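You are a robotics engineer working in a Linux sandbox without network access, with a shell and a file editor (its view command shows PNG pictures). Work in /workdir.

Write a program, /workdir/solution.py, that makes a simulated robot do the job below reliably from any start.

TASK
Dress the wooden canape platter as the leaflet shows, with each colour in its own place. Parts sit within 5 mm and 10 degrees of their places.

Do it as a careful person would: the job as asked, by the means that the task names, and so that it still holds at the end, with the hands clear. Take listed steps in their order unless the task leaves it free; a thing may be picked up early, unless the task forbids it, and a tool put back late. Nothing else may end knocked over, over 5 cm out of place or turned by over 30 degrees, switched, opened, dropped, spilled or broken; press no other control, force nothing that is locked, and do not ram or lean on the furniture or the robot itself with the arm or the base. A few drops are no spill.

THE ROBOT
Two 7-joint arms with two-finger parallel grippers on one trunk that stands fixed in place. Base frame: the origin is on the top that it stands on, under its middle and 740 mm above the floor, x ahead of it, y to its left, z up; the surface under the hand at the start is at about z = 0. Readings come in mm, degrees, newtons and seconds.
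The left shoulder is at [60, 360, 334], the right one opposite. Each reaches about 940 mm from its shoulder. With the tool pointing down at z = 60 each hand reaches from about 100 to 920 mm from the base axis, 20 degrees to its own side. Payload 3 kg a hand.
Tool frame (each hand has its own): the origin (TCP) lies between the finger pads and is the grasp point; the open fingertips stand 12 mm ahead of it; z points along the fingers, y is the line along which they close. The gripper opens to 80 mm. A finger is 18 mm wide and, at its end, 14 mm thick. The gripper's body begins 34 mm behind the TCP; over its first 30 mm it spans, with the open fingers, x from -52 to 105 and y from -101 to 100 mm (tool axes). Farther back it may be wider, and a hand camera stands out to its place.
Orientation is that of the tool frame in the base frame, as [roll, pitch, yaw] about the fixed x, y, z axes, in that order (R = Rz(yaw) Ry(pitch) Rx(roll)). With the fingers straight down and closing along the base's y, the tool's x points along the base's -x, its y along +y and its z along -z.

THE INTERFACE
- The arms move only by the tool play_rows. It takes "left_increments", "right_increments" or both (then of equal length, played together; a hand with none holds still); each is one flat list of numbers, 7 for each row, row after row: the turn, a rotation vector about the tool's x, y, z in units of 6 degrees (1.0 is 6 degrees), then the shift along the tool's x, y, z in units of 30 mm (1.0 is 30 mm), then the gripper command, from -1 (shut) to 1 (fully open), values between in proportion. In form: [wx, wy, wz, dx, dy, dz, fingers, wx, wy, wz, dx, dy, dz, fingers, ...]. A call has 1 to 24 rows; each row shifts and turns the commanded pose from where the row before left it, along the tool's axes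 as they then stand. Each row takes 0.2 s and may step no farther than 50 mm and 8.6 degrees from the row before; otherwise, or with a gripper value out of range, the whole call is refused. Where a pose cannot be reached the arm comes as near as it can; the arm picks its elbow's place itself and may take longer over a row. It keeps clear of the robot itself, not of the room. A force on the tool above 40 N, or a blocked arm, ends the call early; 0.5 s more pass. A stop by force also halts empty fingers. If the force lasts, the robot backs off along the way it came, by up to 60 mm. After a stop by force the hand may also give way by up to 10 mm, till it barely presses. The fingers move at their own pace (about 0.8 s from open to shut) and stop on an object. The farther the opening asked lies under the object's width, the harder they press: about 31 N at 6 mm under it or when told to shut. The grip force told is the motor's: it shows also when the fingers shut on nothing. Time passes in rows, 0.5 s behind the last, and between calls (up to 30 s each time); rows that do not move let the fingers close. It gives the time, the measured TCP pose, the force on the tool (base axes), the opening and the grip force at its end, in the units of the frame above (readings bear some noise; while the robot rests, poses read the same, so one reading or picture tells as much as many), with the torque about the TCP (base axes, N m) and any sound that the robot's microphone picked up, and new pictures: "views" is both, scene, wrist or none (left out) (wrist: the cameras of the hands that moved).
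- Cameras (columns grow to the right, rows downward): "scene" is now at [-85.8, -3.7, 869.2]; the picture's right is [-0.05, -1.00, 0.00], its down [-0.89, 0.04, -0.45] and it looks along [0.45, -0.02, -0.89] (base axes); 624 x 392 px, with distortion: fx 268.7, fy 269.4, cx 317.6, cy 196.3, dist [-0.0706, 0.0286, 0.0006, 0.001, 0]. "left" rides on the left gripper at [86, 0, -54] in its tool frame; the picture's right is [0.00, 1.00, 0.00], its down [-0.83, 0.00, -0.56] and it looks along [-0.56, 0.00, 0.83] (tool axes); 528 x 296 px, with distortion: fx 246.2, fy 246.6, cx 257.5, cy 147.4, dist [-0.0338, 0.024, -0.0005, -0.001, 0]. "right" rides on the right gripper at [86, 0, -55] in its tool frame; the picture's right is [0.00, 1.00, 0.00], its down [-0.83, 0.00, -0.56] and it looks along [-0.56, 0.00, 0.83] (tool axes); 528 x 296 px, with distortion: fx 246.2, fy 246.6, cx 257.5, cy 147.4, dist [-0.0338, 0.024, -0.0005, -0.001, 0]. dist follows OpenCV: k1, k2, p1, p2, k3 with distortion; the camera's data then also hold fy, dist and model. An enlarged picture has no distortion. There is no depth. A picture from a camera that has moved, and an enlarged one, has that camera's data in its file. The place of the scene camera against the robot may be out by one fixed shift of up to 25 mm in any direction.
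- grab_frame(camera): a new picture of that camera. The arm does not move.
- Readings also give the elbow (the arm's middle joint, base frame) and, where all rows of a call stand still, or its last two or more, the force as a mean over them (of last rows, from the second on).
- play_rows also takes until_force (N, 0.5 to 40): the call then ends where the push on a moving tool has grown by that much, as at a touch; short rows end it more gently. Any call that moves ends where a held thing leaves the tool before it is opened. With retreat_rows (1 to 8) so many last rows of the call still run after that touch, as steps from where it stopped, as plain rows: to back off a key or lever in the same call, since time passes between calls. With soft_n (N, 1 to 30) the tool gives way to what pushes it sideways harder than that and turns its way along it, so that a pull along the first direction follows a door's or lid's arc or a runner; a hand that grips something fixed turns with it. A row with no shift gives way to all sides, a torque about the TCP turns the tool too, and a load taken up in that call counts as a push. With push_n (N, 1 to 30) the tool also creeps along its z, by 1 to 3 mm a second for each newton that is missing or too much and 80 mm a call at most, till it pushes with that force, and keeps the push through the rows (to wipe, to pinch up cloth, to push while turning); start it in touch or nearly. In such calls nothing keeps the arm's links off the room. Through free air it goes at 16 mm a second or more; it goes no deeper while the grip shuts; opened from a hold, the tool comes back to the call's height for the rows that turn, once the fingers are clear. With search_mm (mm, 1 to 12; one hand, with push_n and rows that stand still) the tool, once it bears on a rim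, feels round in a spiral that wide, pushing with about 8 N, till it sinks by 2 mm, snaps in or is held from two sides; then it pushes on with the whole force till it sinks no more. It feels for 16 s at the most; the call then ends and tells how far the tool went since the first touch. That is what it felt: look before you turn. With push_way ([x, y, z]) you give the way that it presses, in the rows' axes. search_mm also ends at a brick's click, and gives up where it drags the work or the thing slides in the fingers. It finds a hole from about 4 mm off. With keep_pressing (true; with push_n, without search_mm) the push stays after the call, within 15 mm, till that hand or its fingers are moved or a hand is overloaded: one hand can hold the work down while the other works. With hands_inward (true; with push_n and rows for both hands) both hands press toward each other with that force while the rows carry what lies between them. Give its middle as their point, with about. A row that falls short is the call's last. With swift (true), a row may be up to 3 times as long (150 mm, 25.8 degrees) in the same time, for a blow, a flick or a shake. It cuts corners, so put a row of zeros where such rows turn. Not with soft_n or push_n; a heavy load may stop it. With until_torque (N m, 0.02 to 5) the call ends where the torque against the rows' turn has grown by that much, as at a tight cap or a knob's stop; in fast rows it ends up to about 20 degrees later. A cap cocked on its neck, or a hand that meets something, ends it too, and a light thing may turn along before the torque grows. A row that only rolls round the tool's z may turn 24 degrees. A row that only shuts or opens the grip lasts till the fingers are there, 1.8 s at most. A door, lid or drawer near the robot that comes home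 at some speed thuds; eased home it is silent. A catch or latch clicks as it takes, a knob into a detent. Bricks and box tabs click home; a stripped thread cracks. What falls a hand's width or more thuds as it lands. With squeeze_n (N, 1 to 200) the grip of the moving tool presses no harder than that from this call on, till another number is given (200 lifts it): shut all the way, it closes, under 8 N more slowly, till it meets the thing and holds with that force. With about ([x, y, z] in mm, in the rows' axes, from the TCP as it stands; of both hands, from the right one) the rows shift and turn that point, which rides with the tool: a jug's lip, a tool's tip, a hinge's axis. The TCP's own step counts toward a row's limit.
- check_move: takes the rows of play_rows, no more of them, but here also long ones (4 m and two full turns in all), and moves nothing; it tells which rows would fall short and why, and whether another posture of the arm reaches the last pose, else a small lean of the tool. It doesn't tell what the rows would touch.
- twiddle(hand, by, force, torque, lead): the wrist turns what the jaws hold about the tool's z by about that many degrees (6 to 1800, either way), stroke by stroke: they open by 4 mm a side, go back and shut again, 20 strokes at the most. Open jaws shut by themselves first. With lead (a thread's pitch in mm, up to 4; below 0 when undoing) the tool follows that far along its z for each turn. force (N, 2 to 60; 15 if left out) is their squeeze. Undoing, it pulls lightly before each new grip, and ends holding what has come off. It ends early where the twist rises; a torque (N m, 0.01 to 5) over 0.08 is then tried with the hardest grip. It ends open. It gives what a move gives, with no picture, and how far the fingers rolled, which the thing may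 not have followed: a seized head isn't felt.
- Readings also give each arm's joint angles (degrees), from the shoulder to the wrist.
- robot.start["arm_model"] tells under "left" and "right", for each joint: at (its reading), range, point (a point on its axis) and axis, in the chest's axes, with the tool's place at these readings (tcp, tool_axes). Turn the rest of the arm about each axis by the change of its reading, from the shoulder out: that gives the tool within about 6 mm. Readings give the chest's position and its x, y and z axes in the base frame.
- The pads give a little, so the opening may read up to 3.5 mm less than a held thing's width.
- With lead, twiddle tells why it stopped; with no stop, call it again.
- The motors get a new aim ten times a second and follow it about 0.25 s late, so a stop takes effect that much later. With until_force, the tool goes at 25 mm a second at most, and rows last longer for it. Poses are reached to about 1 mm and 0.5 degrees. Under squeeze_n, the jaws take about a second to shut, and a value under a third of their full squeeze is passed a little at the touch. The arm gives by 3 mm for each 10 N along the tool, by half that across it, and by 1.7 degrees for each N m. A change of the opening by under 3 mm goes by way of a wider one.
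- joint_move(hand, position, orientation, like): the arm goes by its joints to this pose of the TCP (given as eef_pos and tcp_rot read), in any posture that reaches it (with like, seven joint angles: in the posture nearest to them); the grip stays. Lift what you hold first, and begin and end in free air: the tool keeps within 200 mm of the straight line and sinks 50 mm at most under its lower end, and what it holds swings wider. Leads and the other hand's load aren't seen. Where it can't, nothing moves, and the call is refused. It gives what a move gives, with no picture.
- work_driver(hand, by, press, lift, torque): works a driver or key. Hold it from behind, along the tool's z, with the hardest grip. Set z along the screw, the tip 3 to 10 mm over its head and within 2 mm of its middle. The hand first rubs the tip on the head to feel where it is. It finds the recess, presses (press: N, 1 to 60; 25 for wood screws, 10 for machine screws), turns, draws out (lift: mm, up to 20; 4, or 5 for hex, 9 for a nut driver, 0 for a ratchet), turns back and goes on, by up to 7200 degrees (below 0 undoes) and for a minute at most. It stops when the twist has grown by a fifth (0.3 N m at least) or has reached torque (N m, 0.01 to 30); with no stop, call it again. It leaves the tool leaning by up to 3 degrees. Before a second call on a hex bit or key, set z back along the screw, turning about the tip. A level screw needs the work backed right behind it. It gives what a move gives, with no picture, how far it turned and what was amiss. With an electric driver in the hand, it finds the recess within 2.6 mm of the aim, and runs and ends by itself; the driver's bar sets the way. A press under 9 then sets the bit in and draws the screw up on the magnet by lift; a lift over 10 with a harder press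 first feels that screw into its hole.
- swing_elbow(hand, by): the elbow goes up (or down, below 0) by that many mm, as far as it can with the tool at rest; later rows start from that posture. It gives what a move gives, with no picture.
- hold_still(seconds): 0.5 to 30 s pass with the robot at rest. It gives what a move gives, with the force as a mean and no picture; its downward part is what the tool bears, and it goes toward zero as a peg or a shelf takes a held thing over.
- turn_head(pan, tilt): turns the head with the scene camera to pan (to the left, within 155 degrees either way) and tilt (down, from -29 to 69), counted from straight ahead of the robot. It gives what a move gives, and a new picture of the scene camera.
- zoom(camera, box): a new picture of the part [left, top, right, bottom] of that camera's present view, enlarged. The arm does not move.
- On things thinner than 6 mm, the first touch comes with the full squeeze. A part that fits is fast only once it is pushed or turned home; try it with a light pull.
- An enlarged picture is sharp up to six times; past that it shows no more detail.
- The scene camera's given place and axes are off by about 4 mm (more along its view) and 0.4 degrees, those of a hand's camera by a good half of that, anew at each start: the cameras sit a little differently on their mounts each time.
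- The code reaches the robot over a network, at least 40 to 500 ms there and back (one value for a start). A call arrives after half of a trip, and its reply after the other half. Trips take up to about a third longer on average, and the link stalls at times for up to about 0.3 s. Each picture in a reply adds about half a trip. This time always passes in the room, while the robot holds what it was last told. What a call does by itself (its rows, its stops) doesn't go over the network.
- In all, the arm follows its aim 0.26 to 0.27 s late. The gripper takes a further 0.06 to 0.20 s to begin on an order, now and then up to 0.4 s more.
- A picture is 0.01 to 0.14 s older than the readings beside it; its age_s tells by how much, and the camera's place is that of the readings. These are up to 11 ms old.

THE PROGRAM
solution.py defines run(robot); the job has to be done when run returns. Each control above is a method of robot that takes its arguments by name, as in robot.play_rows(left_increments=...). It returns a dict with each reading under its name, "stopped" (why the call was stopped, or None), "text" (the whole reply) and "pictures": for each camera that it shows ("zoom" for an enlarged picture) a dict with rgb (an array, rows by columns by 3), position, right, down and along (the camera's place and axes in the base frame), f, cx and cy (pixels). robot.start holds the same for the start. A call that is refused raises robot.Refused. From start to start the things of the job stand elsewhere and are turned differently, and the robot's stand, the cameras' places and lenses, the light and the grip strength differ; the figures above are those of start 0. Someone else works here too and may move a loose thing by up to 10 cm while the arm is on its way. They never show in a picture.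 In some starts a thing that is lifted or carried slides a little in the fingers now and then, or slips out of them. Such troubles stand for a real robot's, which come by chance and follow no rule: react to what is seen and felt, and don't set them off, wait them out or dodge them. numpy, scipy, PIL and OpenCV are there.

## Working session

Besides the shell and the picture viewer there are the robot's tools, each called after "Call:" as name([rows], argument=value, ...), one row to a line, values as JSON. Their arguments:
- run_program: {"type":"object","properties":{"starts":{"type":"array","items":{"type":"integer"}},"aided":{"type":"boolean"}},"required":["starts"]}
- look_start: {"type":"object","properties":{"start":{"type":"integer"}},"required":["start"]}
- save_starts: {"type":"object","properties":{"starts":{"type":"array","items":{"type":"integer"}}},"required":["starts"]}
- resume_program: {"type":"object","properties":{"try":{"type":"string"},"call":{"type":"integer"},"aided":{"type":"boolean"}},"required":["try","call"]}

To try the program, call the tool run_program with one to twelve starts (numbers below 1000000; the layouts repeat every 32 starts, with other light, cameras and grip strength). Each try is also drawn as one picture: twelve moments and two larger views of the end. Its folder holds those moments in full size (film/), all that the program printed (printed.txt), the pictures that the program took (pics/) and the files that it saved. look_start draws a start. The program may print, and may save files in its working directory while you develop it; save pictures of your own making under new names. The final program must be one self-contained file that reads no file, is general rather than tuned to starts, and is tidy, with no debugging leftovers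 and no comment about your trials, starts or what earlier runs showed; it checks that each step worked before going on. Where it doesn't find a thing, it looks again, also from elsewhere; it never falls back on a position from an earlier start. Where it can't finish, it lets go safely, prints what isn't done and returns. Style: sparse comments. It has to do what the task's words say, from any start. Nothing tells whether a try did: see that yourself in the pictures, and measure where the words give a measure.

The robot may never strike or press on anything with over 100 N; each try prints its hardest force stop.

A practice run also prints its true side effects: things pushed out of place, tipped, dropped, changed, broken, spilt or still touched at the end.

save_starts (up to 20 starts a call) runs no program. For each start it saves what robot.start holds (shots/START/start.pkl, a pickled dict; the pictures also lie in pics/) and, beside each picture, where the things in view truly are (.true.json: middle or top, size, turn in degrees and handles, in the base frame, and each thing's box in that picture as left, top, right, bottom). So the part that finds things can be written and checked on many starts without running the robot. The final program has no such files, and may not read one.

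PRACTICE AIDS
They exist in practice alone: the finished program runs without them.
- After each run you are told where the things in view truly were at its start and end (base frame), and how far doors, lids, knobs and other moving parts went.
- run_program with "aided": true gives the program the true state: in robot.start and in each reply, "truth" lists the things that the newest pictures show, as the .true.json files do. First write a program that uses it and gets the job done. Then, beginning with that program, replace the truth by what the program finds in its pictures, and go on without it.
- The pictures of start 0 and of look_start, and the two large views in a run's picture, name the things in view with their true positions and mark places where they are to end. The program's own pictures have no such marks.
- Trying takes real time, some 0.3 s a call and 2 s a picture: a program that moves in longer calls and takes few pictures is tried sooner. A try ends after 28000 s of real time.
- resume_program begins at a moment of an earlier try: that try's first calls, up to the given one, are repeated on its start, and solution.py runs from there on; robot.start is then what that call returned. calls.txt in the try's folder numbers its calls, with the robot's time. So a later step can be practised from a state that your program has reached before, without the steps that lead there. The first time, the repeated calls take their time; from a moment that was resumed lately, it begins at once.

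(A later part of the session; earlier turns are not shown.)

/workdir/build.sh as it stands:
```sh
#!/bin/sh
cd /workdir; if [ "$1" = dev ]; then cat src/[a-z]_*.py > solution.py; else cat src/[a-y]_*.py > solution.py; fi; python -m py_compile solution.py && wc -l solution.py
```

```bash
cd /workdir; cat src/h_plan.py src/h_q_grasp.py
```

```text
# ---------------------------------------------------------------- planning one arm's moves

class Planner:
    """Postures and ways for one arm, while the other stands still in the posture idle."""

    def __init__(self, world, arm, other, idle):
        self.world, self.arm, self.random = world, arm, np.random.default_rng()
        (p,), (R,) = other.pose(idle)
        self.idle = np.r_[other.body(idle)[0], [p + R @ [20, 0, -70]]], np.r_[other.radii, 130]

    def hand_room(self, p, R, opening, held=None, among=False):
        """The hand's least clearance at each pose; among lets the fingers down into trays and clutter."""
        local = np.vstack([PALM + [0, 0, 0, 1.5], fingers(opening)] + ([held.balls()] if held else []))
        among = (np.arange(len(local)) >= len(PALM)) & among
        return self.world.room(carried(local[:, :3], p, R), local[:, 3], among).min(1)

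    def arm_room(self, q):
        """The links' least clearance, and the hand's from the robot, less a margin."""
        body, (p, R) = self.arm.body(q), self.arm.pose(q)
        coarse = np.vstack([PALM[26:], balls([0], [-45, 45], [-8], 22)])
        hand = carried(coarse[:, :3], p, R)
        centres, radii = np.concatenate([body, hand], 1), np.r_[self.arm.radii, coarse[:, 3]]
        apart = length(centres[:, :, None] - self.idle[0]) - radii[:, None] - self.idle[1]
        rooms = [self.world.room(body[:, 4:], self.arm.radii[4:]).min(1), apart.min((1, 2)) - 20,
                 self.arm.own_room(body, hand, coarse[:, 3])]
        return np.min(rooms, 0) - 10

    def strain(self, q):
        """How awkward each posture is; infinite at a joint's limit."""
        spare = np.minimum(q - self.arm.low - [35, 45, 20, 12, 0, 25, 0], self.arm.high - [35, 0, 20, 0, 0, 0, 0] - q)
        twist = ((q[:, [0, 2, 4]] / [130, 100, 100]) ** 2).sum(1)
        return np.where(spare.min(1) > 4, 2 * np.exp(-spare / 10).sum(1) + twist, np.inf)

    def postures(self, p, R, near, tries=3, rise=0):
        """The best posture for each tool pose and its cost; it must be able to rise from there."""
        count, arm = len(p), self.arm
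        seeds = self.random.normal([0, 15, 0, 120, 0, 55, 0], [50, 35, 60, 15, 60, 25, 0], (tries, count, 7))
        seeds[0] = [0, 15, 0, 120, 0, 55, 0]
        bearing = np.degrees(np.arctan2(p[:, 1] - arm.points[0, 1], p[:, 0] - arm.points[0, 0]))
        seeds[..., 0] += np.sign(arm.axes[0, 2]) * bearing - seeds[..., 2] * 0.6
        seeds, p, R = seeds.reshape(-1, 7), np.tile(p, (tries, 1)), np.tile(R, (tries, 1, 1))
        left = arm.pose(seeds)[1].transpose(0, 2, 1) @ R
        roll = np.degrees(np.arctan2(left[:, 1, 0] - left[:, 0, 1], left[:, 0, 0] + left[:, 1, 1]))
        middle = (arm.low[6] + arm.high[6]) / 2
        seeds[:, 6] = (np.sign(arm.axes[6] @ arm.tool[:, 2]) * roll - middle + 180) % 360 - 180 + middle
        q, reached = arm.solve(p, R, np.clip(seeds, arm.low + 5, arm.high - 5), rounds=22, ease=0.25)
        cost = np.where(reached, self.strain(q) + length(q - near) / 150, np.inf)
        for lift in {0, rise}:
            good = np.isfinite(cost)
            if good.any():
                there, reached = arm.solve(p[good] + lift * UP, R[good], q[good], rounds=4)
                room = self.arm_room(there)
                usable = reached & (room > 0) & np.isfinite(self.strain(there)) & (np.abs(there - q[good]).max(1) < 30)
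                cost[good] += np.where(usable, np.exp(-room / 15), np.inf)
        best = cost.reshape(tries, count).argmin(0) * count + np.arange(count)
        return q[best], cost[best]

    def way(self, start, goal, opening, held):
        """Postures that lead from start to goal in straight joint moves, or None."""
        def room(q):
            return np.minimum(self.arm_room(q) + 8, self.hand_room(*self.arm.pose(q), opening, held))

        def free(q):
            needed = np.minimum(at_ends[0] - 2 + length(q - start) / 3, at_ends[1] - 2 + length(q - goal) / 3)
            return room(q) >= np.minimum(needed, 25)

        def passable(a, b):
            return free(np.linspace(a, b, int(length(b - a) / 2.5) + 2)).all()

        ends = np.array([start, goal])
        at_ends = room(ends)
        if passable(start, goal):
            return [goal]
        both = np.vstack([ends, ends, ends, ends, ends.mean(0), ends.mean(0)])
        p, R = self.arm.pose(both)
        raised = self.arm.solve(p + np.array([40, 40, 100, 100, 200, 200, 350, 350, 80, 200])[:, None] * UP, R, both, 10)[0]
        for spread in (15, 35, 60):
            blend = self.random.random((80, 1))
            extra = raised[2] * blend + raised[3] * (1 - blend) + self.random.normal(0, spread, (80, 7))
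            nodes = np.clip(np.vstack([raised, PARKED, extra]), self.arm.low + 4, self.arm.high - 4)
            nodes = np.vstack([ends, nodes[free(nodes) & np.isfinite(self.strain(nodes))]])
            spans, known = length(nodes[:, None] - nodes) + 20, set()
            for _ in range(120):
                total, before = dijkstra(spans, indices=0, return_predecessors=True)
                if np.isinf(total[1]):
                    break
                chain = [1]
                while chain[-1]:
                    chain.append(before[chain[-1]])
                for a, b in zip(chain, chain[1:]):
                    if (a, b) not in known and not passable(nodes[a], nodes[b]):
                        spans[a, b] = spans[b, a] = 0
                        break
                    known.add((a, b))
                else:
                    return list(nodes[chain[-2::-1]])
        return None

    def looks(self, target, distance, mount, near, wanted=None, tries=2):
        """Postures, best first, in which the camera has the target in sight; more of wanted in view is better."""
        frames, costs = [], []
        for lean in (0, 15, 30, 45):
            for bearing in self.random.uniform(0, 60) + np.arange(0, 360, 60 if lean else 360):
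                for roll in range(0, 360, 30):
                    frames.append(Rotation.from_rotvec(heading(bearing) * lean, degrees=True).as_matrix() @ turn("z", roll) @ DOWN)
                    costs.append((lean / 22) ** 2)
        frames, costs = np.array(frames), np.array(costs)
        eyes = target - frames @ unit(np.array([0, -0.12, 1])) * distance
        R = frames @ mount[1].T
        p = eyes - R @ mount[0]
        rays = target + (eyes - target)[:, None] * np.linspace(0.04, 0.9, 20)[:, None]
        hidden = np.min([screen.distance(rays).min(1) for screen in self.world.screens()], 0) < 5
        keep = np.flatnonzero(~hidden & (self.hand_room(p, R, 80) > 20))
        if not len(keep):
            return []
        q, cost = self.postures(p[keep], R[keep], near, tries)
        shade = length(rays[keep, :, None] - self.arm.body(q)[:, None]) - self.arm.radii
        idle = length(rays[keep, :, None] - self.idle[0]) - self.idle[1]
        cost += costs[keep] + np.where(np.minimum(shade.min((1, 2)), idle.min((1, 2))) > 10, 0, np.inf)
        if wanted is not None:
            x, y, z = np.einsum("nki,nij->jnk", wanted - eyes[keep, None], frames[keep])
            covered = ((np.abs(x) < z) & (y > -0.57 * z) & (y < 0.3 * z) & (x * x + y * y + z * z < SHARP ** 2)).sum(1)
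            cost -= 8 * covered / max(covered.max(), 1)
        return [(cost[k], q[k]) for k in np.argsort(cost)[:4] if np.isfinite(cost[k])]


# ---------------------------------------------------------------- planning a pick and a set-down

HOVER = 65
PAD = 3  # the middle of the pads lies this far ahead of the TCP
TURNS = turn("z", np.arange(0, 360, 10)[:, None])
DETOUR = 14  # the cost of putting a part aside and taking it up anew
FUTILE = 40  # the cost of a pose like one that has failed


@dataclass(order=True)
class Hold:
    """How the fingers take a part: the tool's tilt from its axis, and where the middle of the pads lies."""
    cost: float
    tilt: float
    height: float
    shift: float = 0
    skew: float = 0
    lift: float = 0

    def width(self, part):
        """How wide the part is where the pads meet it."""
        if part.shape == "cone" and self.height < 56:
            return 2 * np.interp(self.height + 9, *part.profile.T)
        return part.width


@dataclass
class Stop:
    """A pose down among the things, and the posture that hovers over it."""
    cost: float
    p: np.ndarray
    R: np.ndarray
    opening: float
    hover: np.ndarray
    direct: bool = True
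    width: float = 0
    span: float = 0


def standing_hold(part, tilt, shift, lift=0):
    """A hold on a tart, cup or ball with the pads no lower than its place on the platter lets them be."""
    cosine, sine, _ = heading(tilt)
    under = min((9 - shift * sine) / cosine, (9 + shift * cosine * np.sign(sine)) / max(abs(sine), 0.1))
    lowest = {"tart": 7, "cup": 14, "ball": 6}[part.shape]
    return Hold((tilt / 22) ** 2 + 0.6 * abs(shift) + lift, tilt, lowest + under, shift, lift=lift)


def cone_hold(tilt, height, skew):
    """A hold on a lying cone; at a tilt of 80 the tool is upright."""
    return Hold(abs(abs(tilt) - 55) / 30 + (tilt > 0) + abs(height - 56) / 7 + abs(skew) / 4,
                tilt, height, 3 * np.sign(tilt) * (abs(tilt) > 70), skew)


def steady_holds(part):
    """The holds from which a part can go straight into its place, best first."""
    if part.shape == "cone" and part.lying:
        return sorted(cone_hold(*way) for way in lattice([-50, -35, 35, 50, 65, 80, 95, -80], [56, 48, 62], [0, 9, -9]))
    if part.shape == "cone":
        return [Hold(abs(tilt) / 20, tilt, 64) for tilt in (0, 15, -15, -30, 35, -45, 50)]
    ways = lattice([0, 14, -14, -26, 28, 42, -31, 53], [0, 4, -4, 7, -7])
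    return sorted(standing_hold(part, tilt, shift) for tilt, shift in ways
                  if not part.lying and not (part.shape == "tart" and (shift or tilt > 45)))


def makeshift_holds(part):
    """The holds that get a part out of a tight place, or onto its foot, so that it can be taken up anew."""
    if part.shape == "cone" and part.lying:
        ways = lattice([-35, -50, -65, -80, -95, -108, 35, 50, 65, 80, 95, 110], [14, 25, 38, 56, 68], [0, 22, -22, 42, -42])
        return [Hold(abs(abs(tilt) - 75) / 15 + abs(height - 50) / 20 + abs(skew) / 8, tilt, height, 0, skew)
                for tilt, height, skew in ways if abs(tilt) < 90 + 0.55 * (height - 14)]
    if part.shape == "cone":
        return steady_holds(part)
    if part.lying:  # the tool leans so that it can right the part by leaning the other way
        fallen = angle(part.axis, UP)
        return [Hold(cost + lift, lean - np.sign(lean) * fallen, part.profile[-1, 0] / 2, lift=lift)
                for cost, lean in ((0, 48), (1, 40), (1, -28), (3, 28), (4, -18), (6, 14), (9, -1), (9, 1))
                for lift in (0, 7, 12) if lift < 10 or fallen > 135]
    ways = lattice([0, 14, -14, -26, 28, 42, -31, 50, 53, 56], [0, 2, 4, -4, 7, -7], [0, 3, 6])
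    return [standing_hold(part, tilt, shift, lift) for tilt, shift, lift in ways
            if not lift or (tilt > 45 and part.shape == "ball" and lift + shift < 9)]


def grips(part, hold):
    """The tool's poses for one hold, from every side that lets it point down."""
    frames = swing(UP, part.axis) @ TURNS
    R = frames @ turn("yx", [hold.tilt, hold.skew]) @ DOWN
    p = part.foot + hold.height * part.axis + hold.shift * frames[:, :, 0] + hold.lift * UP - PAD * R[:, :, 2]
    steep = (R[:, 2, 2] < -0.55) & (np.abs(R[:, 2, 1]) < 0.36)
    p, R = p[steep], R[steep]
    tips = carried(lattice([-9, 9], np.array([-1, 1]) * (hold.width(part) / 2 + 12), [12]), p, R)
    return p + np.maximum(max(part.bottom, 0) + 2.5 - tips[..., 2].min(1), 0)[:, None] * UP, R


def in_tool(part, p, R):
    return part.moved(R.T, -R.T @ p)


class Handler(Planner):
    def cramp(self, p, R, opening):
        """The cost of the straight way down to each pose; infinite where the hand would touch something."""
        cost = np.zeros(len(p))
        for was, axes in self.world.blocked:
            alike = (length(p - was) < 20) & (np.abs(R[:, :, 1] @ axes[:, 1]) > 0.96) & (R[:, :, 2] @ axes[:, 2] > 0.98)
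            cost += FUTILE * alike
        corner = p + R @ [-52, 0, -34]  # the robot keeps this corner of the gripper well away from the arms' feet
        tight = np.where(np.hypot(corner[:, 0] - 60, np.abs(corner[:, 1]) - 360) > 102, 0, np.inf)
        for lift in (0, 7, 20, 35, 50):
            free = np.isfinite(tight)
            room = self.hand_room(p[free] + lift * UP, R[free], opening, among=True)
            tight[free] = np.maximum(tight[free], np.where(room > 0.5, 5 * np.exp(-room / 4) * (lift > 0), np.inf))
        local = fingers(opening)
        room = (self.world.from_low(carried(local[:, :3], p, R), self.world.from_clutter, CLUTTER) - local[:, 3]).min(1)
        return cost + tight + 3 * ramp(room, 8, 2) + 5 * np.maximum(1 - room, 0)

    def best_stop(self, p, R, openings, costs, near, limit=np.inf):
        """The cheapest of these poses that the arm can take, if it costs less than limit."""
        best, order = None, np.argsort(costs)
        for some in np.split(order, range(36, len(order), 36)):
            some = some[costs[some] + 1 < limit]
            if not len(some):
                break
            q, cost = self.postures(p[some], R[some], near, tries=max(3, 24 // len(some)), rise=HOVER)
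            cost += costs[some]
            k, j = cost.argmin(), some[cost.argmin()]
            if cost[k] < limit:
                hover = self.arm.solve(p[j:j + 1] + HOVER * UP, R[j:j + 1], q[k:k + 1], 8)[0][0]
                best, limit = Stop(cost[k], p[j], R[j], openings[j], hover), cost[k]
        return best

    def pick_up(self, part, holds, near, rough=None, limit=np.inf):
        """The best stop for any of these holds; rough tells how uneven the ground looks at given points."""
        poses = [grips(part, hold) for hold in holds]
        p, R = (np.concatenate(column) for column in zip(*poses))
        prices, widths, skews = np.repeat([(hold.cost, hold.width(part), np.radians(abs(hold.skew))) for hold in holds],
                                          [len(pose[0]) for pose in poses], 0).T
        spans = (widths + 18 * np.sin(skews)) / np.cos(skews)
        costs, openings = np.full(len(p), np.inf), np.zeros(len(p))
        for span in np.unique(spans):
            some, usable = np.flatnonzero(spans == span), np.minimum(span + np.array([8, 15, 24]), 80)
            tight = np.array([self.cramp(p[some], R[some], opening) for opening in usable])
            tight[1:, np.isinf(tight[0])] = np.inf
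            for cost, opening in zip(tight, usable if rough else ()):
                across = opening / 2 + np.array([0, 5, 10, 15])
                tips = carried(lattice([-9, -3, 3, 9], np.r_[across, -across], [12]), p[some], R[some])
                on_rim = ramp(np.abs(self.world.grid.look_up(self.world.from_tray, tips) + 5), 14, 9) * (tips[..., 2] < TRAY + 1)
                cost += (rough(tips) * (1 + 5 * on_rim)).mean(1)
            costs[some], openings[some] = tight.min(0), usable[tight.argmin(0)]
        stop = self.best_stop(p, R, openings, costs + prices + 10 * R[:, 2, 1] ** 2, near, limit)
        if stop:
            k = (length(p - stop.p) + length(R - stop.R).sum(1)).argmin()
            stop.width, stop.span = widths[k], spans[k]
        return stop

    def set_down(self, held, R, middle, near):
        """The best pose, turned from R in plan, that puts the held part's middle there or as little above as can be."""
        R, opening = TURNS @ R, held.width + 11
        p, costs = middle - R @ held.middle, np.full(len(R), np.inf)
        tips = carried(lattice([-9, 9], [-opening / 2 - 14, opening / 2 + 14], [12]), p, R)
        least = max(self.world.ground(middle) + 1.5 - tips[..., 2].min(), 0)
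        for drop in least + np.array([0, 1, 2, 3.5]):
            left = np.isinf(costs)
            p[left, 2] = (middle - R[left] @ held.middle)[:, 2] + drop
            costs[left] = self.cramp(p[left], R[left], opening) + (drop / 2) ** 2
        return self.best_stop(p, R, np.full(len(R), opening), costs, near)

    def transfer(self, part, target, near, rough=None):
        """The best stop for picking up a part that is meant for target, with the cost of the whole way; or None."""
        best, limit = None, 2 * DETOUR
        for hold in steady_holds(part):
            first = hold.cost + 2.5 < limit and self.pick_up(part, [hold], near, rough, limit - 1)
            if first:
                held = in_tool(part, first.p, first.R)
                second = self.set_down(held, swing(held.axis, UP), target.middle, first.hover)
                if second and first.cost + second.cost < limit:
                    limit = first.cost + second.cost
                    best = replace(first, cost=limit)
        if limit > DETOUR + 2:
            first = self.pick_up(part, makeshift_holds(part), near, rough, limit - DETOUR if best else np.inf)
            if first:
                return replace(first, cost=first.cost + DETOUR, direct=False)
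        return best

    def amid(self, loose):
        """This planner in a world with other loose parts."""
        twin = copy(self)
        twin.world = copy(self.world)
        twin.world.loose = loose
        return twin

    def aside(self, held, R, near):
        """A stop that puts the held part on bare table, well clear of everything and not far from the platter.

        The tool leans as in R, or as nearly so as the table lets it.
        """
        world, spots, hand = self.world, self.world.grid.points[::3, ::3].reshape(-1, 3), np.vstack([PALM, fingers(60)])
        ease = Rotation.from_rotvec(3 * unit(np.cross(R[:, 2], -UP)), degrees=True).as_matrix()
        while R[2, 2] > -0.9 and (hand[:, :3] @ R[2] - hand[:, 3]).min() < held.moved(R, np.zeros(3)).bottom + 1:
            R = ease @ R
        part = held.moved(R, np.zeros(3))
        clear, tall = (np.minimum(world.room(spots + z * UP, 0, floor=False), most) for z, most in ((12, 90), (130, 170)))
        worth = clear + 0.4 * tall - 0.12 * length(spots - [*world.platter[:2], 0]) - 0.2 * np.maximum(240 - spots[:, 0], 0)
        worth[clear < length(part.middle - part.foot) + 22] = -FAR
        for _ in range(8):
            k = worth.argmax()
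            stop = worth[k] > -FAR and self.set_down(held, R, spots[k] + (part.middle[2] - part.bottom) * UP, near)
            if stop:
                return stop
            worth[length(spots - spots[k]) < 70] = -FAR
        raise Trouble("there is no free spot on the table")
```

```bash
cd /workdir; cat src/i_hand.py src/j_job.py
```

```text
# ---------------------------------------------------------------- moving and looking

PARKED = np.array([0.0, -34, 0, 109, 0, 120, 0])
SQUEEZE = 10


class Trouble(Exception):
    """A step did not work out."""


class NoWay(Trouble):
    """The arm cannot get there; nothing has happened."""


class Slipped(Trouble):
    def __init__(self, text, place):
        super().__init__(text)
        self.place = place * [1, 1, 0]


class Link:
    """The robot and its latest readings."""

    def __init__(self, robot):
        self.robot, self.state = robot, robot.start

    def ask(self, control, **arguments):
        try:
            return getattr(self.robot, control)(**arguments)
        except self.robot.Refused as refusal:
            raise NoWay(f"{control} was refused: {refusal}") from None

    def call(self, control, **arguments):
        self.state = self.ask(control, **arguments)
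        return self.state["stopped"]


class Hand:
    def __init__(self, link, name):
        self.link, self.name, self.arm = link, name, Arm(link.state, name)
        self.grip, self.held, self.taken, self.tint = 80.0, None, None, None
        self.mount = camera_mount(link.state["pictures"][name], self.pose, self.opening)

    @property
    def pose(self):
        angles = self.link.state[f"{self.name}_tcp_rot"]
        return np.array(self.link.state[f"{self.name}_eef_pos"]), turn("xyz", angles)

    @property
    def joints(self):
        return np.array(self.link.state[f"{self.name}_joint angles"])

    @property
    def opening(self):
        return self.link.state[f"{self.name}_opening"]

    @property
    def parked(self):
        return length(self.pose[0] - self.arm.pose(PARKED)[0][0]) < 15

    @property
    def load(self):
        """The held part in the base frame."""
        p, R = self.pose
        return self.held.moved(R, p)

    def move(self, control, **arguments):
        """Tells why the move was stopped, if it was. A part that has only shifted in the fingers counts as held."""
        stopped = self.link.call(control, **arguments)
        if self.held and stopped and "left the tool" in stopped:
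            self.link.call("hold_still", seconds=1.5)
            note("left", self.opening)
        if self.held and self.opening < 5:
            kind, self.held = self.held.kind, None
            raise Slipped(f"the {kind} slipped out of the fingers", self.pose[0])
        return stopped

    def rows(self, rows, **options):
        flat = [float(value) for row in rows for value in (*row, self.grip / 40 - 1)]
        return self.move("play_rows", **{f"{self.name}_increments": flat}, **options)

    def line(self, p, R=None, step=20, **options):
        """Move straight to a pose; tells why the move was stopped, if it was."""
        here, axes = self.pose
        spin = np.zeros(3) if R is None else Rotation.from_matrix(axes.T @ R).as_rotvec(degrees=True)
        count = int(min(max(length(p - here) / step, length(spin) / 5) + 1, 24))
        rows = []
        for _ in range(count):
            rows.append([*(spin / count / 6), *((p - here) @ axes / count / 30)])
            axes = axes @ Rotation.from_rotvec(spin / count, degrees=True).as_matrix()
        return self.rows(rows, **options)

    def rise(self, by, step=20):
        if stopped := self.line(self.pose[0] + by * UP, step=step):
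            raise Trouble(stopped)

    def set_fingers(self, opening):
        if abs(min(opening, 80) - self.grip) > 0.5:
            self.grip = min(opening, 80)
            self.rows([np.zeros(6)] * 2, squeeze_n=SQUEEZE)

    def joint_move(self, goal):
        """Go straight through joint space, in steps short enough to leave the robot no other way."""
        start = self.joints
        if np.abs(goal - start).max() < 0.3:
            return
        for q in np.linspace(start, goal, int(np.abs((goal - start) / [40, 40, 50, 40, 70, 70, 120]).max()) + 2)[1:]:
            (p,), (R,) = self.arm.pose(q)
            try:
                stopped = self.move("joint_move", hand=self.name, position=p.tolist(), like=q.tolist(),
                                    orientation=Rotation.from_matrix(R).as_euler("xyz", degrees=True).tolist())
            except NoWay:  # rows go where the robot refuses to plan by its joints
                poses = zip(*self.arm.pose(np.linspace(self.joints, q, 6)[1:]))
                stopped = next(filter(None, (self.line(*pose) for pose in poses)), None)
                if not stopped and length(self.pose[0] - p) > 5:
                    raise
            if stopped:
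                raise Trouble(stopped)

    def view(self):
        picture = self.link.ask("grab_frame", camera=self.name)["pictures"][self.name]
        view = View(picture, self.pose, self.opening, self.mount, self.tint)
        if self.tint is None:
            self.tint = view.tint
        return view

    def enlarged(self, view, point, radius):
        """An enlarged picture of what lies around a point in this hand's present view."""
        middle, half = view.project(point), radius * view.focal / length(view.position - point)
        box = np.clip([middle - half, middle + half], 0, view.open.shape[::-1]).astype(int)
        picture = self.link.ask("zoom", camera=self.name, box=box.ravel().tolist())["pictures"]["zoom"]
        return View(picture, self.pose, self.opening, (self.mount[0], self.pose[1].T @ camera_axes(picture)), self.tint)


# ---------------------------------------------------------------- getting about

class Scout:
    """Brings the hands and their cameras to where they are needed; one arm works while the other is parked."""

    def __init__(self, robot):
        self.link = Link(robot)
        self.hands = [Hand(self.link, name) for name in ("left", "right")]
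        self.world = None

    def other(self, hand):
        return self.hands[1 - self.hands.index(hand)]

    def planner(self, hand):
        return Handler(self.world, hand.arm, self.other(hand).arm, PARKED)

    def change_cost(self, hand):
        return 0 if self.other(hand).parked else 1.5

    def travel(self, hand, goal):
        other = self.other(hand)
        if goal is not PARKED and not other.parked:
            self.travel(other, PARKED)
        way = Planner(self.world, hand.arm, other.arm, other.joints).way(hand.joints, goal, hand.opening, hand.held)
        if way is None:
            raise NoWay("there is no free way")
        for q in way:
            hand.joint_move(q)

    def view(self, hand):
        """A picture of the table, less what the arms, the tall things and the held part hide of it."""
        view = hand.view()
        for solid in self.world.hulls():
            view.hide(solid)
        for each in self.hands:
            body = np.c_[each.arm.body(each.joints)[0], each.arm.radii + 5]
            for k in range(len(body) - (4 if each is hand else 1)):
                view.hide(body[k:k + 2])
        return view.without([hand.load] if hand.held else [])

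    def look(self, target, distance, hands=None, wanted=None):
        """A picture of the target by whichever hand gets it most easily."""
        for tries, scale in ((2, 1), (6, 1.3), (6, 1.8)):
            options = [(cost + self.change_cost(hand), hand, q) for hand in hands or self.hands for cost, q
                       in self.planner(hand).looks(target, distance * scale, hand.mount, hand.joints, wanted, tries)]
            for _, hand, q in sorted(options, key=lambda option: option[0])[:3]:
                try:
                    self.travel(hand, q)
                except NoWay:
                    continue
                if not hand.held:
                    hand.set_fingers(80)
                return self.view(hand)
        raise NoWay("no camera can be brought over that place")

    def take_in_room(self):
        for hand in self.hands:
            hand.set_fingers(80)
            hand.rise(max(480 - hand.pose[0][2], 0), step=35)
            hand.joint_move(PARKED)
        views = [hand.view() for hand in self.hands]
        back, right = find_walls(views)
        leaflets = find_leaflets(views, back, right)
        platter, _ = find_platter(views, (back - 640, right + 250), (leaflets[0][0] - 60, right + 950))
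        self.world = world = World(back - 5, right, leaflets, platter)
        for view in views:
            for solid in world.hulls():
                view.hide(solid)
            world.note_table(view)

    def locate_platter(self, hands=None):
        """Find the platter's place anew from above; tells how far it has moved, and gives the last picture."""
        world, before = self.world, self.world.platter
        for reach, distance in ((130, 290), (300, 450), (500, 560)):
            corners = on_platter(world.platter, lattice(np.linspace(-150, 150, 7), [-70, 70], [DECK]))
            views = []
            for group in hands or [self.hands]:
                with suppress(NoWay):
                    views.append(self.look(corners.mean(0), distance, group, corners))
            if not views:
                continue
            platter, share = world.fit_platter(views)
            if share < 0.55 or not platter_shows(views[-1].without(world.loose + world.placed), platter):
                platter, share = find_platter(views, world.platter[:2] - reach, world.platter[:2] + reach)
                note("platter found anew", platter, share)
                if share < 0.5:
                    continue
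            moved = length(on_platter(platter, [(-108, 0, 0), (108, 0, 0)]) - on_platter(before, [(-108, 0, 0), (108, 0, 0)])).max()
            note("platter", platter, round(share, 2), moved)
            if hands or moved > 2.5:
                world.platter = platter
            for view in views:
                world.note_table(view)
            return moved, views[-1]
        raise Trouble("the platter is not to be found")

    def search(self, enough, around=None):
        """Look over the table until enough() holds: first around a given point, then the most hidden part."""
        world = self.world
        grid = Grid((world.back - 880, world.right + 30), (world.back - 30, world.right + 1250), 20)
        cells = grid.points + 12 * UP
        unseen = np.min([screen.distance(cells) for screen in world.screens()], 0) > 0
        likely = Block([world.back - 760, world.right + 110, -FAR], [FAR, world.right + 1080, FAR]).distance(cells) < 0
        weight = 0.15 + likely + (0 if around is None else 10 * (length(cells - around) < 200))
        while unseen.any() and not enough():
            crowd = ndimage.gaussian_filter(unseen * weight, 5, mode="constant") * unseen
            target = cells.reshape(-1, 3)[crowd.argmax()]
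            with suppress(NoWay):
                view = self.look(target, 420, wanted=cells[unseen & (weight > 0.3 * crowd.max())])
                world.take_stock(view)
                in_sight = view.at(cv2.erode(view.open, np.ones((15, 15)), borderValue=0), cells) > 0.99
                unseen &= ~(in_sight & (length(cells - view.position) < SHARP))
            unseen &= length(cells - target) > 50
```

```bash
cd /workdir; cat src/k_work.py src/z_dev.py
```

```text
# ---------------------------------------------------------------- the job

class Job(Scout):
    def __init__(self, robot):
        super().__init__(robot)
        self.failed_at, self.lost_at = [], None

    def failures(self, part):
        return sum(length(part.middle - place) < 25 for place in self.failed_at)

    def plan(self, part, target, hands, rough=None):
        """The hand that best brings the part to target, and its stop; no stop if none can take it up."""
        options = [(hand, self.planner(hand).transfer(part, target, hand.joints, rough)) for hand in hands]
        return min(options, key=lambda option: option[1].cost + self.change_cost(option[0]) if option[1] else FAR)

    def choose(self, target):
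        """The part to deal with next for a target; those that have given trouble come last."""
        world = self.world

        def candidates():
            return [part for part in world.loose if part.kind == target.kind]

        def hemmed_in(cone):
            rest = [part for part in world.loose if part is cone] + [target]
            return not any(self.planner(hand).amid(rest).pick_up(cone, makeshift_holds(cone), hand.joints, limit=10)
                           for hand in self.hands)

        self.search(candidates, self.lost_at)
        if not candidates():
            raise Trouble(f"no {target.kind} is to be found")
        near = sorted(world.loose, key=lambda part: length(part.middle - target.middle))
        for part in near:  # a cone in its hole stands in the way of getting at those that lie close by
            if part.shape == target.shape == "cone" and length(part.middle - target.middle) < 240:
                if part.lying and self.failures(part) < 2 and hemmed_in(part):
                    return part
        return min((part for part in near if part.kind == target.kind), key=self.failures)

    def study(self, part, target):
        """Look closely at a part. Gives it as now seen, with the best hand and stop for picking it up."""
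        world, kind = self.world, part.kind
        place = self.lost_at = part.middle
        hand, stop = self.plan(part, target, self.hands)
        view = self.look(place, 250, [hand] if stop else None)
        self.settle_leaflets(view, place)
        world.take_stock(view)
        if part in world.loose:  # too much of it is hidden to find it afresh
            world.loose.remove(part)
            world.loose += [seen for seen in [fit_resting(view, part)] if seen.score > 0.4]
        part = min((part for part in world.loose if part.kind == kind), key=lambda part: length(part.middle - place), default=None)
        if part is None or length(part.middle - place) > 130:
            raise Trouble(f"the {kind} has gone from its place")
        if part.shape == "cup" and kind in world.tumbled and abs(part.axis[2]) > 0.8:
            part = self.which_way_up(part)
        hand, stop = self.plan(part, target, [hand], roughness(view))
        if stop is None or stop.cost > 9:
            hand, stop = self.plan(part, target, self.hands, roughness(view))
        note("plan", part.kind, hand.name, part.middle, stop and (round(stop.cost, 1), stop.direct, stop.R[:, 2].round(2) * 100, round(stop.opening)))
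        return part, hand, stop

    def which_way_up(self, cup):
        """A standing cup, upright or upside down as a close look shows it."""
        view = self.look(cup.middle, 220)
        hand = min(self.hands, key=lambda hand: length(hand.pose[0] - view.tool[0]))
        if open_above(hand.enlarged(view, cup.middle + 10 * UP, 20), cup) == cup.lying:
            self.world.loose.remove(cup)
            cup = cup.reversed()
            self.world.loose.append(cup)
        note("way up", cup.kind, cup.axis)
        return cup

    def settle_leaflets(self, view, place):
        """Refine the place of a leaflet that stands near the work."""
        world = self.world
        for k, leaflet in enumerate(world.leaflets):
            if leaflet_block(leaflet).distance(place) < 140:
                bare = copy(view)
                bare.open = view.unmasked
                bare = bare.without(world.loose)
                fitted, (share,) = fit_outline([bare], leaflet_outline, leaflet, [0.5, 0.5, 0.08], [5, 3, 2])
                note("leaflet", k, leaflet, fitted - leaflet, share)
                if share > 0.5:
                    world.leaflets[k] = fitted

    def lower(self, hand, p, R):
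        """Go straight down to a pose, feeling for a touch; tells how far above it the hand stopped."""
        hand.line(p + max(hand.pose[0][2] - p[2], 8) * UP, R)
        touch = hand.line(p + 8 * UP, R, step=2.5, until_force=3)
        if not touch:
            hand.line(p + 7 * UP, R)
            touch = hand.line(p, R, step=1, until_force=3)
        miss = hand.pose[0] - p
        note("lowered", miss, bool(touch))
        return miss[2] if length(miss[:2]) < 3 else HOVER

    def approach(self, hand, stop):
        try:
            self.travel(hand, stop.hover)
        except NoWay:
            self.world.blocked.append((stop.p, stop.R))
            raise

    def pick_up(self, hand, part, stop):
        world = self.world
        self.approach(hand, stop)
        hand.set_fingers(stop.opening)
        view = hand.view()
        seen = fit_part([view], part, [4, 4, 1.5] + ([1, 4] if part.lying else [0.5, 0.5]), [8, 4, 2])
        note("hover", seen, view)
        if seen.score < 0.3 or length(seen.middle - part.middle) > 6:
            world.loose.remove(part)
            raise Trouble(f"the {part.kind} is no longer where it was")
        R = swing(part.axis, seen.axis) @ stop.R
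        p = seen.middle + R @ stop.R.T @ (stop.p - part.middle)
        p[2] = max(p[2], stop.p[2] - 1)
        short = self.lower(hand, p, R)
        if short > 3.5 and stop.opening > stop.span + 6:  # a finger may get past if it stays close to the part
            hand.rise(4)
            hand.set_fingers(stop.span + 4)
            short = self.lower(hand, p, R)
        if short > 3.5:
            world.blocked.append((stop.p, stop.R))
            hand.line(p + HOVER * UP, R)
            raise Trouble(f"the fingers do not get down to the {part.kind}")
        hand.set_fingers(0)
        world.loose.remove(part)
        note("shut", hand.opening)
        if abs(hand.opening + 1 - stop.width) > (7.5 if part.shape == "cone" else 3.5):
            hand.set_fingers(stop.opening)
            hand.rise(HOVER)
            raise Trouble(f"the {part.kind} was not caught")
        hand.held, hand.taken = in_tool(seen, *hand.pose), R
        hand.held.foot[1] -= (hand.held.foot - hand.held.axis * (hand.held.foot @ hand.held.axis))[1]
        hand.rise(HOVER, step=10)

    def check_hold(self, hand):
        """Look how the part sits in the fingers. Gives the picture, and whether the part has slid."""
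        view, expected, (p, R) = hand.view(), hand.load, hand.pose
        plain = expected.shape in ("tart", "cup")
        seen = near = fit_part([view], expected, [2 if plain else 0.5, 0.3, 0.6, 0.5, 0.3], [6, 4, 4], R)
        if near.score < 0.5 and expected.shape != "cone":  # too little of a held cone shows; a touch tells if it has slid
            pivot = p + PAD * R[:, 2]
            turns = [R @ turn("y", swung) @ R.T for swung in (0, -12, 12, -25, 25)]
            fits = [fit_part([view], expected.moved(T, pivot - T @ pivot), [3, 0.5, 3, 4, 1], [14, 6, 4], R) for T in turns]
            seen = max(fits, key=lambda fit: fit.score - angle(fit.axis, expected.axis) / 150)
        note("held", seen, view, hand, near.score)
        slid = seen.score > max(near.score + 0.25, 0.55) or (plain and seen.score > 0.6 and length(seen.middle - expected.middle) > 1.5)
        if slid:
            hand.held = in_tool(seen, p, R)
        return view.without([hand.load]), slid

    def release(self, hand, stop):
        hand.held = None
        hand.set_fingers(stop.opening)
        hand.rise(HOVER, step=10)

    def put_aside(self, hand):
        """Lay the held part on a free spot of the table."""
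        R = hand.taken if hand.held.shape == "cone" else swing(hand.held.axis, UP)
        stop = self.planner(hand).aside(hand.held, R, hand.joints)
        note("aside", stop.p)
        self.approach(hand, stop)
        self.lower(hand, stop.p - 2 * UP, stop.R)
        self.world.loose.append(hand.load)
        self.release(hand, stop)

    def set_down(self, hand, slot):
        world, sure = self.world, False
        for _ in range(5):
            target = world.place(slot)
            stop = self.planner(hand).set_down(hand.held, swing(hand.held.axis, UP), target.middle, hand.joints)
            if stop is None:
                break
            self.approach(hand, stop)
            view, slid = self.check_hold(hand)
            if slid:
                continue
            if not sure and not platter_shows(view.without(world.placed + world.loose), world.platter):
                sure = self.locate_platter()[0] < 2.5
                continue
            if self.lower(hand, stop.p, stop.R) < (10 if target.shape == "cone" else 4):
                return self.release(hand, stop)
            hand.line(stop.p + HOVER * UP, stop.R)
            if self.locate_platter()[0] < 2.5:
                break
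        raise Trouble(f"the {slot.kind} does not go into its place")

    def sighting(self, slot, view):
        """A slot's part as the picture shows it, and how far it is from its place."""
        target = self.world.place(slot)
        seen = fit_part([view], target, [3, 3, 0.2, 0.1, 0.1], [8, 4, 2])
        note("placed", seen, view, target)
        return seen, length(seen.middle - target.middle) if seen.score > 0.3 else FAR

    def confirm(self, slot, view):
        """Whether a slot's part is in its place. A doubt is settled from above; a part that sits badly counts as loose."""
        slot.filled = True
        for look in (lambda: view, lambda: self.locate_platter()[1], lambda: self.look(self.world.place(slot).middle, 190)):
            seen, off = self.sighting(slot, look())
            if off < (6 if seen.shape == "cone" else 4.2):
                return True
        slot.filled = False
        if off < FAR:
            self.world.loose.append(seen)
        self.lost_at = seen.middle
        return False

    def fill(self, slot):
        """One go at filling a slot; what lies in its way is taken off first."""
        target = self.world.place(slot)
        bulk = target.balls()
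        strays = [part for part in self.world.loose if (part.distance(bulk[:, :3]) < bulk[:, 3] + 5).any()]
        part = max(strays, key=lambda part: part.middle[2]) if strays else self.choose(target)
        self.failed_at.append(part.middle)
        part, hand, stop = self.study(part, target)
        if stop is None:
            raise Trouble(f"no hand can take up the {part.kind}")
        self.pick_up(hand, part, stop)
        if not stop.direct or part.kind != slot.kind or len(strays) > 1:
            return self.put_aside(hand)
        self.set_down(hand, slot)
        if not self.confirm(slot, hand.view()):
            raise Trouble(f"the {slot.kind} does not sit in its place")

    def recover(self, trouble):
        """After a mishap, get the hands empty and clear; if it came with a part in hand, see what the platter holds."""
        upset = any(hand.held for hand in self.hands)
        for _ in range(8):
            print(trouble)
            if isinstance(trouble, Slipped):
                upset, self.lost_at = True, trouble.place
            try:
                for hand in self.hands:
                    if hand.pose[0][2] < 70:
                        hand.rise(HOVER, step=10)
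                    if hand.held:
                        self.put_aside(hand)
                return upset and self.inspect()
            except Trouble as next_trouble:
                trouble = next_trouble
        raise trouble

    def inspect(self):
        """See from above what the platter holds; a fallen part may have landed in place, or knocked another off."""
        world = self.world
        _, view = self.locate_platter()
        for top, upcoming in list(world.stacks()):
            astray = upcoming and upcoming.kind in world.lacking() and SHAPE[upcoming.kind] != "cup"
            seen, off = self.sighting(upcoming, view) if astray else (None, FAR)
            if off < 3 and seen.score > 0.6:
                upcoming.filled = True
            elif top and not self.confirm(top, view):
                print(f"the {top.kind} has left its place")
                world.tumbled.add(top.kind)
        world.take_stock(view)

    def dress(self):
        self.take_in_room()
        self.locate_platter([[hand] for hand in self.hands])
        world = self.world
        self.search(lambda: not world.lacking())
        note("stock", world)
        tries = dict.fromkeys(world.slots, 0)
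        while step := next((step for step in world.steps if not all(slot.filled for slot in step)), None):
            slot = min((slot for slot in step if not slot.filled), key=lambda slot: tries[slot] // 3)
            tries[slot] += 1
            if tries[slot] > 18:
                raise Trouble(f"the {slot.kind} cannot be put in its place")
            try:
                self.fill(slot)
                if all(slot.filled for slot in step):
                    self.inspect()
            except Trouble as trouble:
                world.tumbled.add(slot.kind)
                self.recover(trouble)

    def leave(self):
        """Let go of anything still held, as low as it will go, and take the hands away."""
        for hand in self.hands:
            with suppress(Trouble):
                if hand.held:
                    hand.line(hand.pose[0] - hand.load.bottom * UP, until_force=3)
                    hand.held = None
                    hand.set_fingers(hand.opening + 15)
                    hand.rise(HOVER)
            with suppress(Trouble):
                self.travel(hand, PARKED)


def run(robot):
    job = Job(robot)
    try:
        job.dress()
    except Trouble as trouble:
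        print("Giving up:", trouble)
    if job.world is None:
        return print("Not done: nothing is on the platter.")
    job.leave()
    missing = [slot.kind for slot in job.world.slots if not slot.filled]
    print(f"Not done: the platter lacks {', '.join(missing)}." if missing else "The platter is dressed.")


import pickle, time, traceback
np.set_printoptions(precision=1, suppress=True, linewidth=200)
LOG, LINES, JOB, T0 = [], [], [], time.time()
KIND = {'tart shell': 'tart', 'beetroot cup': 'beetroot', 'cucumber cup': 'cucumber', 'mozzarella pearl': 'mozzarella', 'cherry tomato': 'tomato', 'salmon cone': 'salmon', 'avocado cone': 'avocado'}
_print = print
def log(*a):
    LINES.append(f"[{JOB[0].link.state['clock']:.0f}s v{len(LOG) - 1}] " + " ".join(str(x) for x in a) if JOB else str(a))
def print(*a):
    log("PRINT", *a); _print(*a)
def _dev_view(self):
    reply = self.link.robot.grab_frame(camera=self.name)
    picture = reply["pictures"][self.name]
    view = View(picture, self.pose, self.opening, self.mount, self.tint)
    if self.tint is None:
        self.tint = view.tint
    if LOG: LOG[-1]["open"] = np.packbits(LOG[-1].pop("view").open > 0)
    LOG.append(dict(pic={k: v for k, v in picture.items() if k != "rgb"}, hand=self.name, r={k: v for k, v in self.link.state.items() if k not in ("pictures", "arm_model")}, truth=reply.get("truth"), mount=self.mount, tint=self.tint, view=view, notes=[]))
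    return view
Hand.view = _dev_view
_call = Link.call
def _dev_call(self, control, **a):
    try:
        s = _call(self, control, **a)
    except Trouble as e:
        log("REFUSED", str(e)[:12], np.round(self.state[a["hand"] + "_joint angles"]) if "like" in a else "", np.round(a.get("like", 0)), np.round(a.get("position", 0))); raise
    if time.time() - T0 > 6000: raise RuntimeError("dev time limit")
    if control == "joint_move":
        d = np.array(self.state[a["hand"] + "_joint angles"]) - a["like"]
        if np.abs(d).max() > 8 and abs(d[0] + d[2]) + np.abs(d[3:]).max() > 8: log("posture", a["hand"], np.round(a["like"]), np.round(d))
    if s and "as was asked" not in s: log("stopped", control, s[:150])
    if "short" in self.state["text"]: log("short", control, [l for l in self.state["text"].split("\n") if "short" in l][0][:200])
    return s
Link.call = _dev_call
_init = Job.__init__
def _dev_init(self, robot):
    _init(self, robot); JOB.append(self)
Job.__init__ = _dev_init
def _true(part):
    T = [t for t in LOG[-1]["truth"] or [] if KIND.get(t["name"]) == part.kind]
    if not T: return None
    t = min(T, key=lambda t: length(part.middle - t["centre"]))
    return t
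def _cmp(part):
    t = _true(part)
    return "" if t is None or length(part.middle - t["centre"]) > 60 else f"err {part.middle - t['centre']} true tilt {t.get('tilt')} yaw {t.get('yaw')}"
def _ty(part): return f"tilt {angle(part.axis, UP):.1f} yaw {np.degrees(np.arctan2(part.axis[1], part.axis[0])):.1f}"
def note(what, *a):
    if what in ("hover", "held", "placed"):
        part = a[0]; extra = ""
        LOG[-1]["notes"].append((what, part.kind, part.foot, part.axis))
        if what == "held":
            p, R = a[2].pose; prior = a[2].held.moved(R, p)
            LOG[-1]["notes"].append(("prior", part.kind, prior.foot, prior.axis))
            extra = f"| shift(tool) {(part.middle - prior.middle) @ R} prior {_ty(prior)} {_cmp(prior)[:24]} open {a[2].opening} s0 {a[3]:.2f}"
        if what == "placed": extra = f"| off {part.middle - a[2].middle}"
        log(what, part.kind, LOG[-1]["hand"], part.middle, _ty(part), f"score {part.score:.2f}", _cmp(part), extra)
    elif what == "stock":
        log("platter", a[0].platter, [(t["centre"], t["yaw"]) for e in LOG for t in e["truth"] or [] if "platter" in t["name"]][-1:])
        for p in a[0].loose: log("  stock", p.kind, p.middle, _ty(p), f"{p.score:.2f} {p.seen_from:.0f}")
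    else:
        log(what, *a)
_run = run
def run(robot):
    t0 = time.time()
    try:
        _run(robot)
    except Exception:
        _print(traceback.format_exc()[-700:]); log(traceback.format_exc())
    finally:
        log("real", round(time.time() - t0), "cpu", round(time.process_time()), "MB", __import__("resource").getrusage(0).ru_maxrss // 1024)
        open("log.txt", "w").write("\n".join(LINES) + "\n")
        LOG[-1]["open"] = np.packbits(LOG[-1].pop("view").open > 0)
        w = JOB[0].world
        pickle.dump(dict(log=LOG, room=(w.back, w.right, w.leaflets, w.platter), wood=w.wood, trays=w.from_tray, clutter=w.from_clutter), open("out.pkl", "wb"))
```

```bash
cd /workdir; ./build.sh dev; cat tmp/t9.py; cat tmp/w.py; cat tmp/an.py; python -m pyflakes solution.py 2>/dev/null | head
```

```text
1849 solution.py
exec(open('/workdir/tmp/w.py').read())
import re
runs=sys.argv[1:]
for run in runs:
    o,w=world_of(run); cones=[]
    for l in open(f'/workdir/runs/{run}/log.txt'):
        m=re.search(r'stock (salmon|avocado) \[(.*?)\] tilt ([\d.]+) yaw (-?[\d.]+)',l)
        if m:
            c=np.array(m[2].split(),float); t,y=np.radians(float(m[3])),float(m[4]); ax=np.sin(t)*heading(y)+np.cos(t)*UP; cones.append(Part(m[1],c-45*ax,ax))
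    for s in w.slots[:12]: s.filled=True
    out=[]; t0=time.time()
    for c in cones:
        if not c.lying: continue
        res=[]
        for state in (0,1):
            for s in w.slots[12:]: s.filled=False
            w.loose=cones if state==0 else [c]
            if state:
                for s in sorted(w.slots[12:],key=lambda s:length(w.place(s).middle-c.middle))[:3]: s.filled=True
            best=None
            for h in sorted(ARM,key=lambda h:-ARM[h].side*c.middle[1]):
                s=handler(w,h).pick_up(c,makeshift_holds(c),PARKED,limit=best.cost if best else np.inf); best=s or best
                if best and best.cost<8: break
            res.append(f'{best.cost:.0f}/w{best.width:.0f}' if best else 'NONE')
        out.append(f'({c.middle[0]:.0f},{c.middle[1]:.0f}) '+' '.join(res))
    print(run[4:],' | '.join(out),f'{time.time()-t0:.0f}s',flush=True)
exec(open('/workdir/tmp/dev.py').read())
ST=pickle.load(open('/workdir/shots/0/start.pkl','rb')); ARM={h:Arm(ST,h) for h in('left','right')}
def world_of(run):
    o=rawlog(run); w=World(*o['room']); w.wood,w.from_tray,w.from_clutter=o['wood'],o['trays'],o['clutter']; return o,w
def handler(w,h): return Handler(w,ARM[h],ARM['left' if h=='right' else 'right'],PARKED)
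# python tmp/an.py run [from_view] [to_view] [all]  : anomalies only
import sys,re
run=sys.argv[1]; lo=int(sys.argv[2]) if len(sys.argv)>2 else 0; hi=int(sys.argv[3]) if len(sys.argv)>3 else 9999; every=len(sys.argv)>4
for l in open(f'/workdir/runs/{run}/log.txt'):
    m=re.match(r'\[(\d+)s v(-?\d+)\] (.*)',l)
    if not m: print(l.rstrip()[:160]); continue
    v=int(m[2]); t=m[3]
    if not lo<=v<=hi or t.startswith('  stock') or t.startswith('leaflet'): continue
    t=re.sub(r'np\.float64|array|np\.','',t); t=re.sub(r'\s+',' ',t).replace('[ ','[').replace(' ]',']').replace('true tilt','T').replace('score','s').replace('shift(tool)','sh').replace('. ',' ').replace('.]',']').replace('.,',',')
    num=lambda s:[float(x) for x in re.findall(r'-?\d+\.?\d*',s)]
    w=t.split()[0]; show=True
    if w in('hover','held','placed'):
        e=re.findall(r'err \[([^\]]*)\]',t); s=float(re.search(r' s ([\d.]+)',t)[1]); T=re.search(r' T (\d+)',t)
        big=any(max(map(abs,num(x)))>3.2 for x in e if num(x))
        tilt=w!='hover' and T and int(T[1])>4 and t.split()[1] not in('mozzarella','tomato')
        s0=re.search(r's0 ([\d.]+)',t); off=re.search(r'off \[([^\]]*)\]',t)
        show=big or s<0.4 or tilt or (s0 and float(s0[1])<0.5 and s>float(s0[1])+.2) or (off and sum(x*x for x in num(off[1]))>16)
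        if t.split()[1] not in('salmon','avocado'): t=re.sub(r' yaw -?[\d.]+','',t)
        t=re.sub(r'prior tilt [\d.]+( yaw -?[\d.]+)?','prior',t); t=re.sub(r'\] t[rue ]*t?[ilt]* open','] open',t)
    elif w=='plan': c=re.search(r'\(\(?([\d.]+)',t); show=not c or float(c[1])>12
    elif w=='lowered': show=abs(num(t)[2])>3.4
    elif w=='shut': show=False
    elif w=='platter': show='anew' in t or num(t)[-1]>2.5 and 'middle' not in t and '([' not in t
    if w=='stopped': t=re.sub(r'stopped (\w+) stopped (in row \d+ )?',r'STOP \1 ',t)[:90]
    if show or every: print(f'v{v}',t[:175])
```

```bash
cd /workdir; grep -n "from_tray\|from_clutter" tmp/src_026/g_world.py | head -8; sed -i 's/; return o,w$/\n    if w.from_clutter.min()>-2.5: w.from_tray,w.from_clutter=w.grid.distance(w.from_tray<=0),w.grid.distance(w.from_clutter<=0)\n    return o,w/' tmp/w.py; cat tmp/w.py; timeout 550 python tmp/t9.py 026_start106 026_start111 026_start110 2>&1 | tail
```

```text
21:        self.wood = self.from_tray = self.from_clutter = np.zeros(self.grid.points.shape[:2], np.float32)
56:        return TRAY_FLOOR if self.grid.look_up(self.from_tray, point) < 0 else 0
122:        self.from_tray, self.from_clutter = (
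138:            gaps = np.minimum(self.from_low(points, self.from_tray, TRAY), self.from_low(points, self.from_clutter, CLUTTER))
exec(open('/workdir/tmp/dev.py').read())
ST=pickle.load(open('/workdir/shots/0/start.pkl','rb')); ARM={h:Arm(ST,h) for h in('left','right')}
def world_of(run):
    o=rawlog(run); w=World(*o['room']); w.wood,w.from_tray,w.from_clutter=o['wood'],o['trays'],o['clutter']
    if w.from_clutter.min()>-2.5: w.from_tray,w.from_clutter=w.grid.distance(w.from_tray<=0),w.grid.distance(w.from_clutter<=0)
    return o,w
def handler(w,h): return Handler(w,ARM[h],ARM['left' if h=='right' else 'right'],PARKED)
start106 (506,-45) 5/w31 8/w31 | (547,180) 116/w31 116/w31 | (550,382) 3/w23 3/w23 | (649,280) 3/w31 3/w31 | (506,-45) 5/w31 8/w31 | (547,180) 116/w31 116/w31 | (550,382) 3/w23 3/w23 | (649,280) 3/w31 3/w31 104s
start111 (389,413) 4/w31 4/w31 | (515,157) 5/w14 5/w14 | (681,301) 3/w31 3/w31 | (504,63) 4/w18 6/w31 | (389,413) 4/w31 4/w31 | (515,157) 5/w14 4/w14 | (681,301) 3/w31 3/w31 | (504,63) 4/w18 6/w31 86s
start110 (418,-580) 3/w31 5/w23 | (404,-454) 9/w14 29/w14 | (103,-187) 5/w23 4/w23 | (6,-503) 12/w31 11/w31 | (418,-580) 3/w31 5/w23 | (404,-454) 9/w14 29/w14 | (103,-187) 5/w31 5/w23 | (6,-503) 12/w31 12/w31 131s
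```

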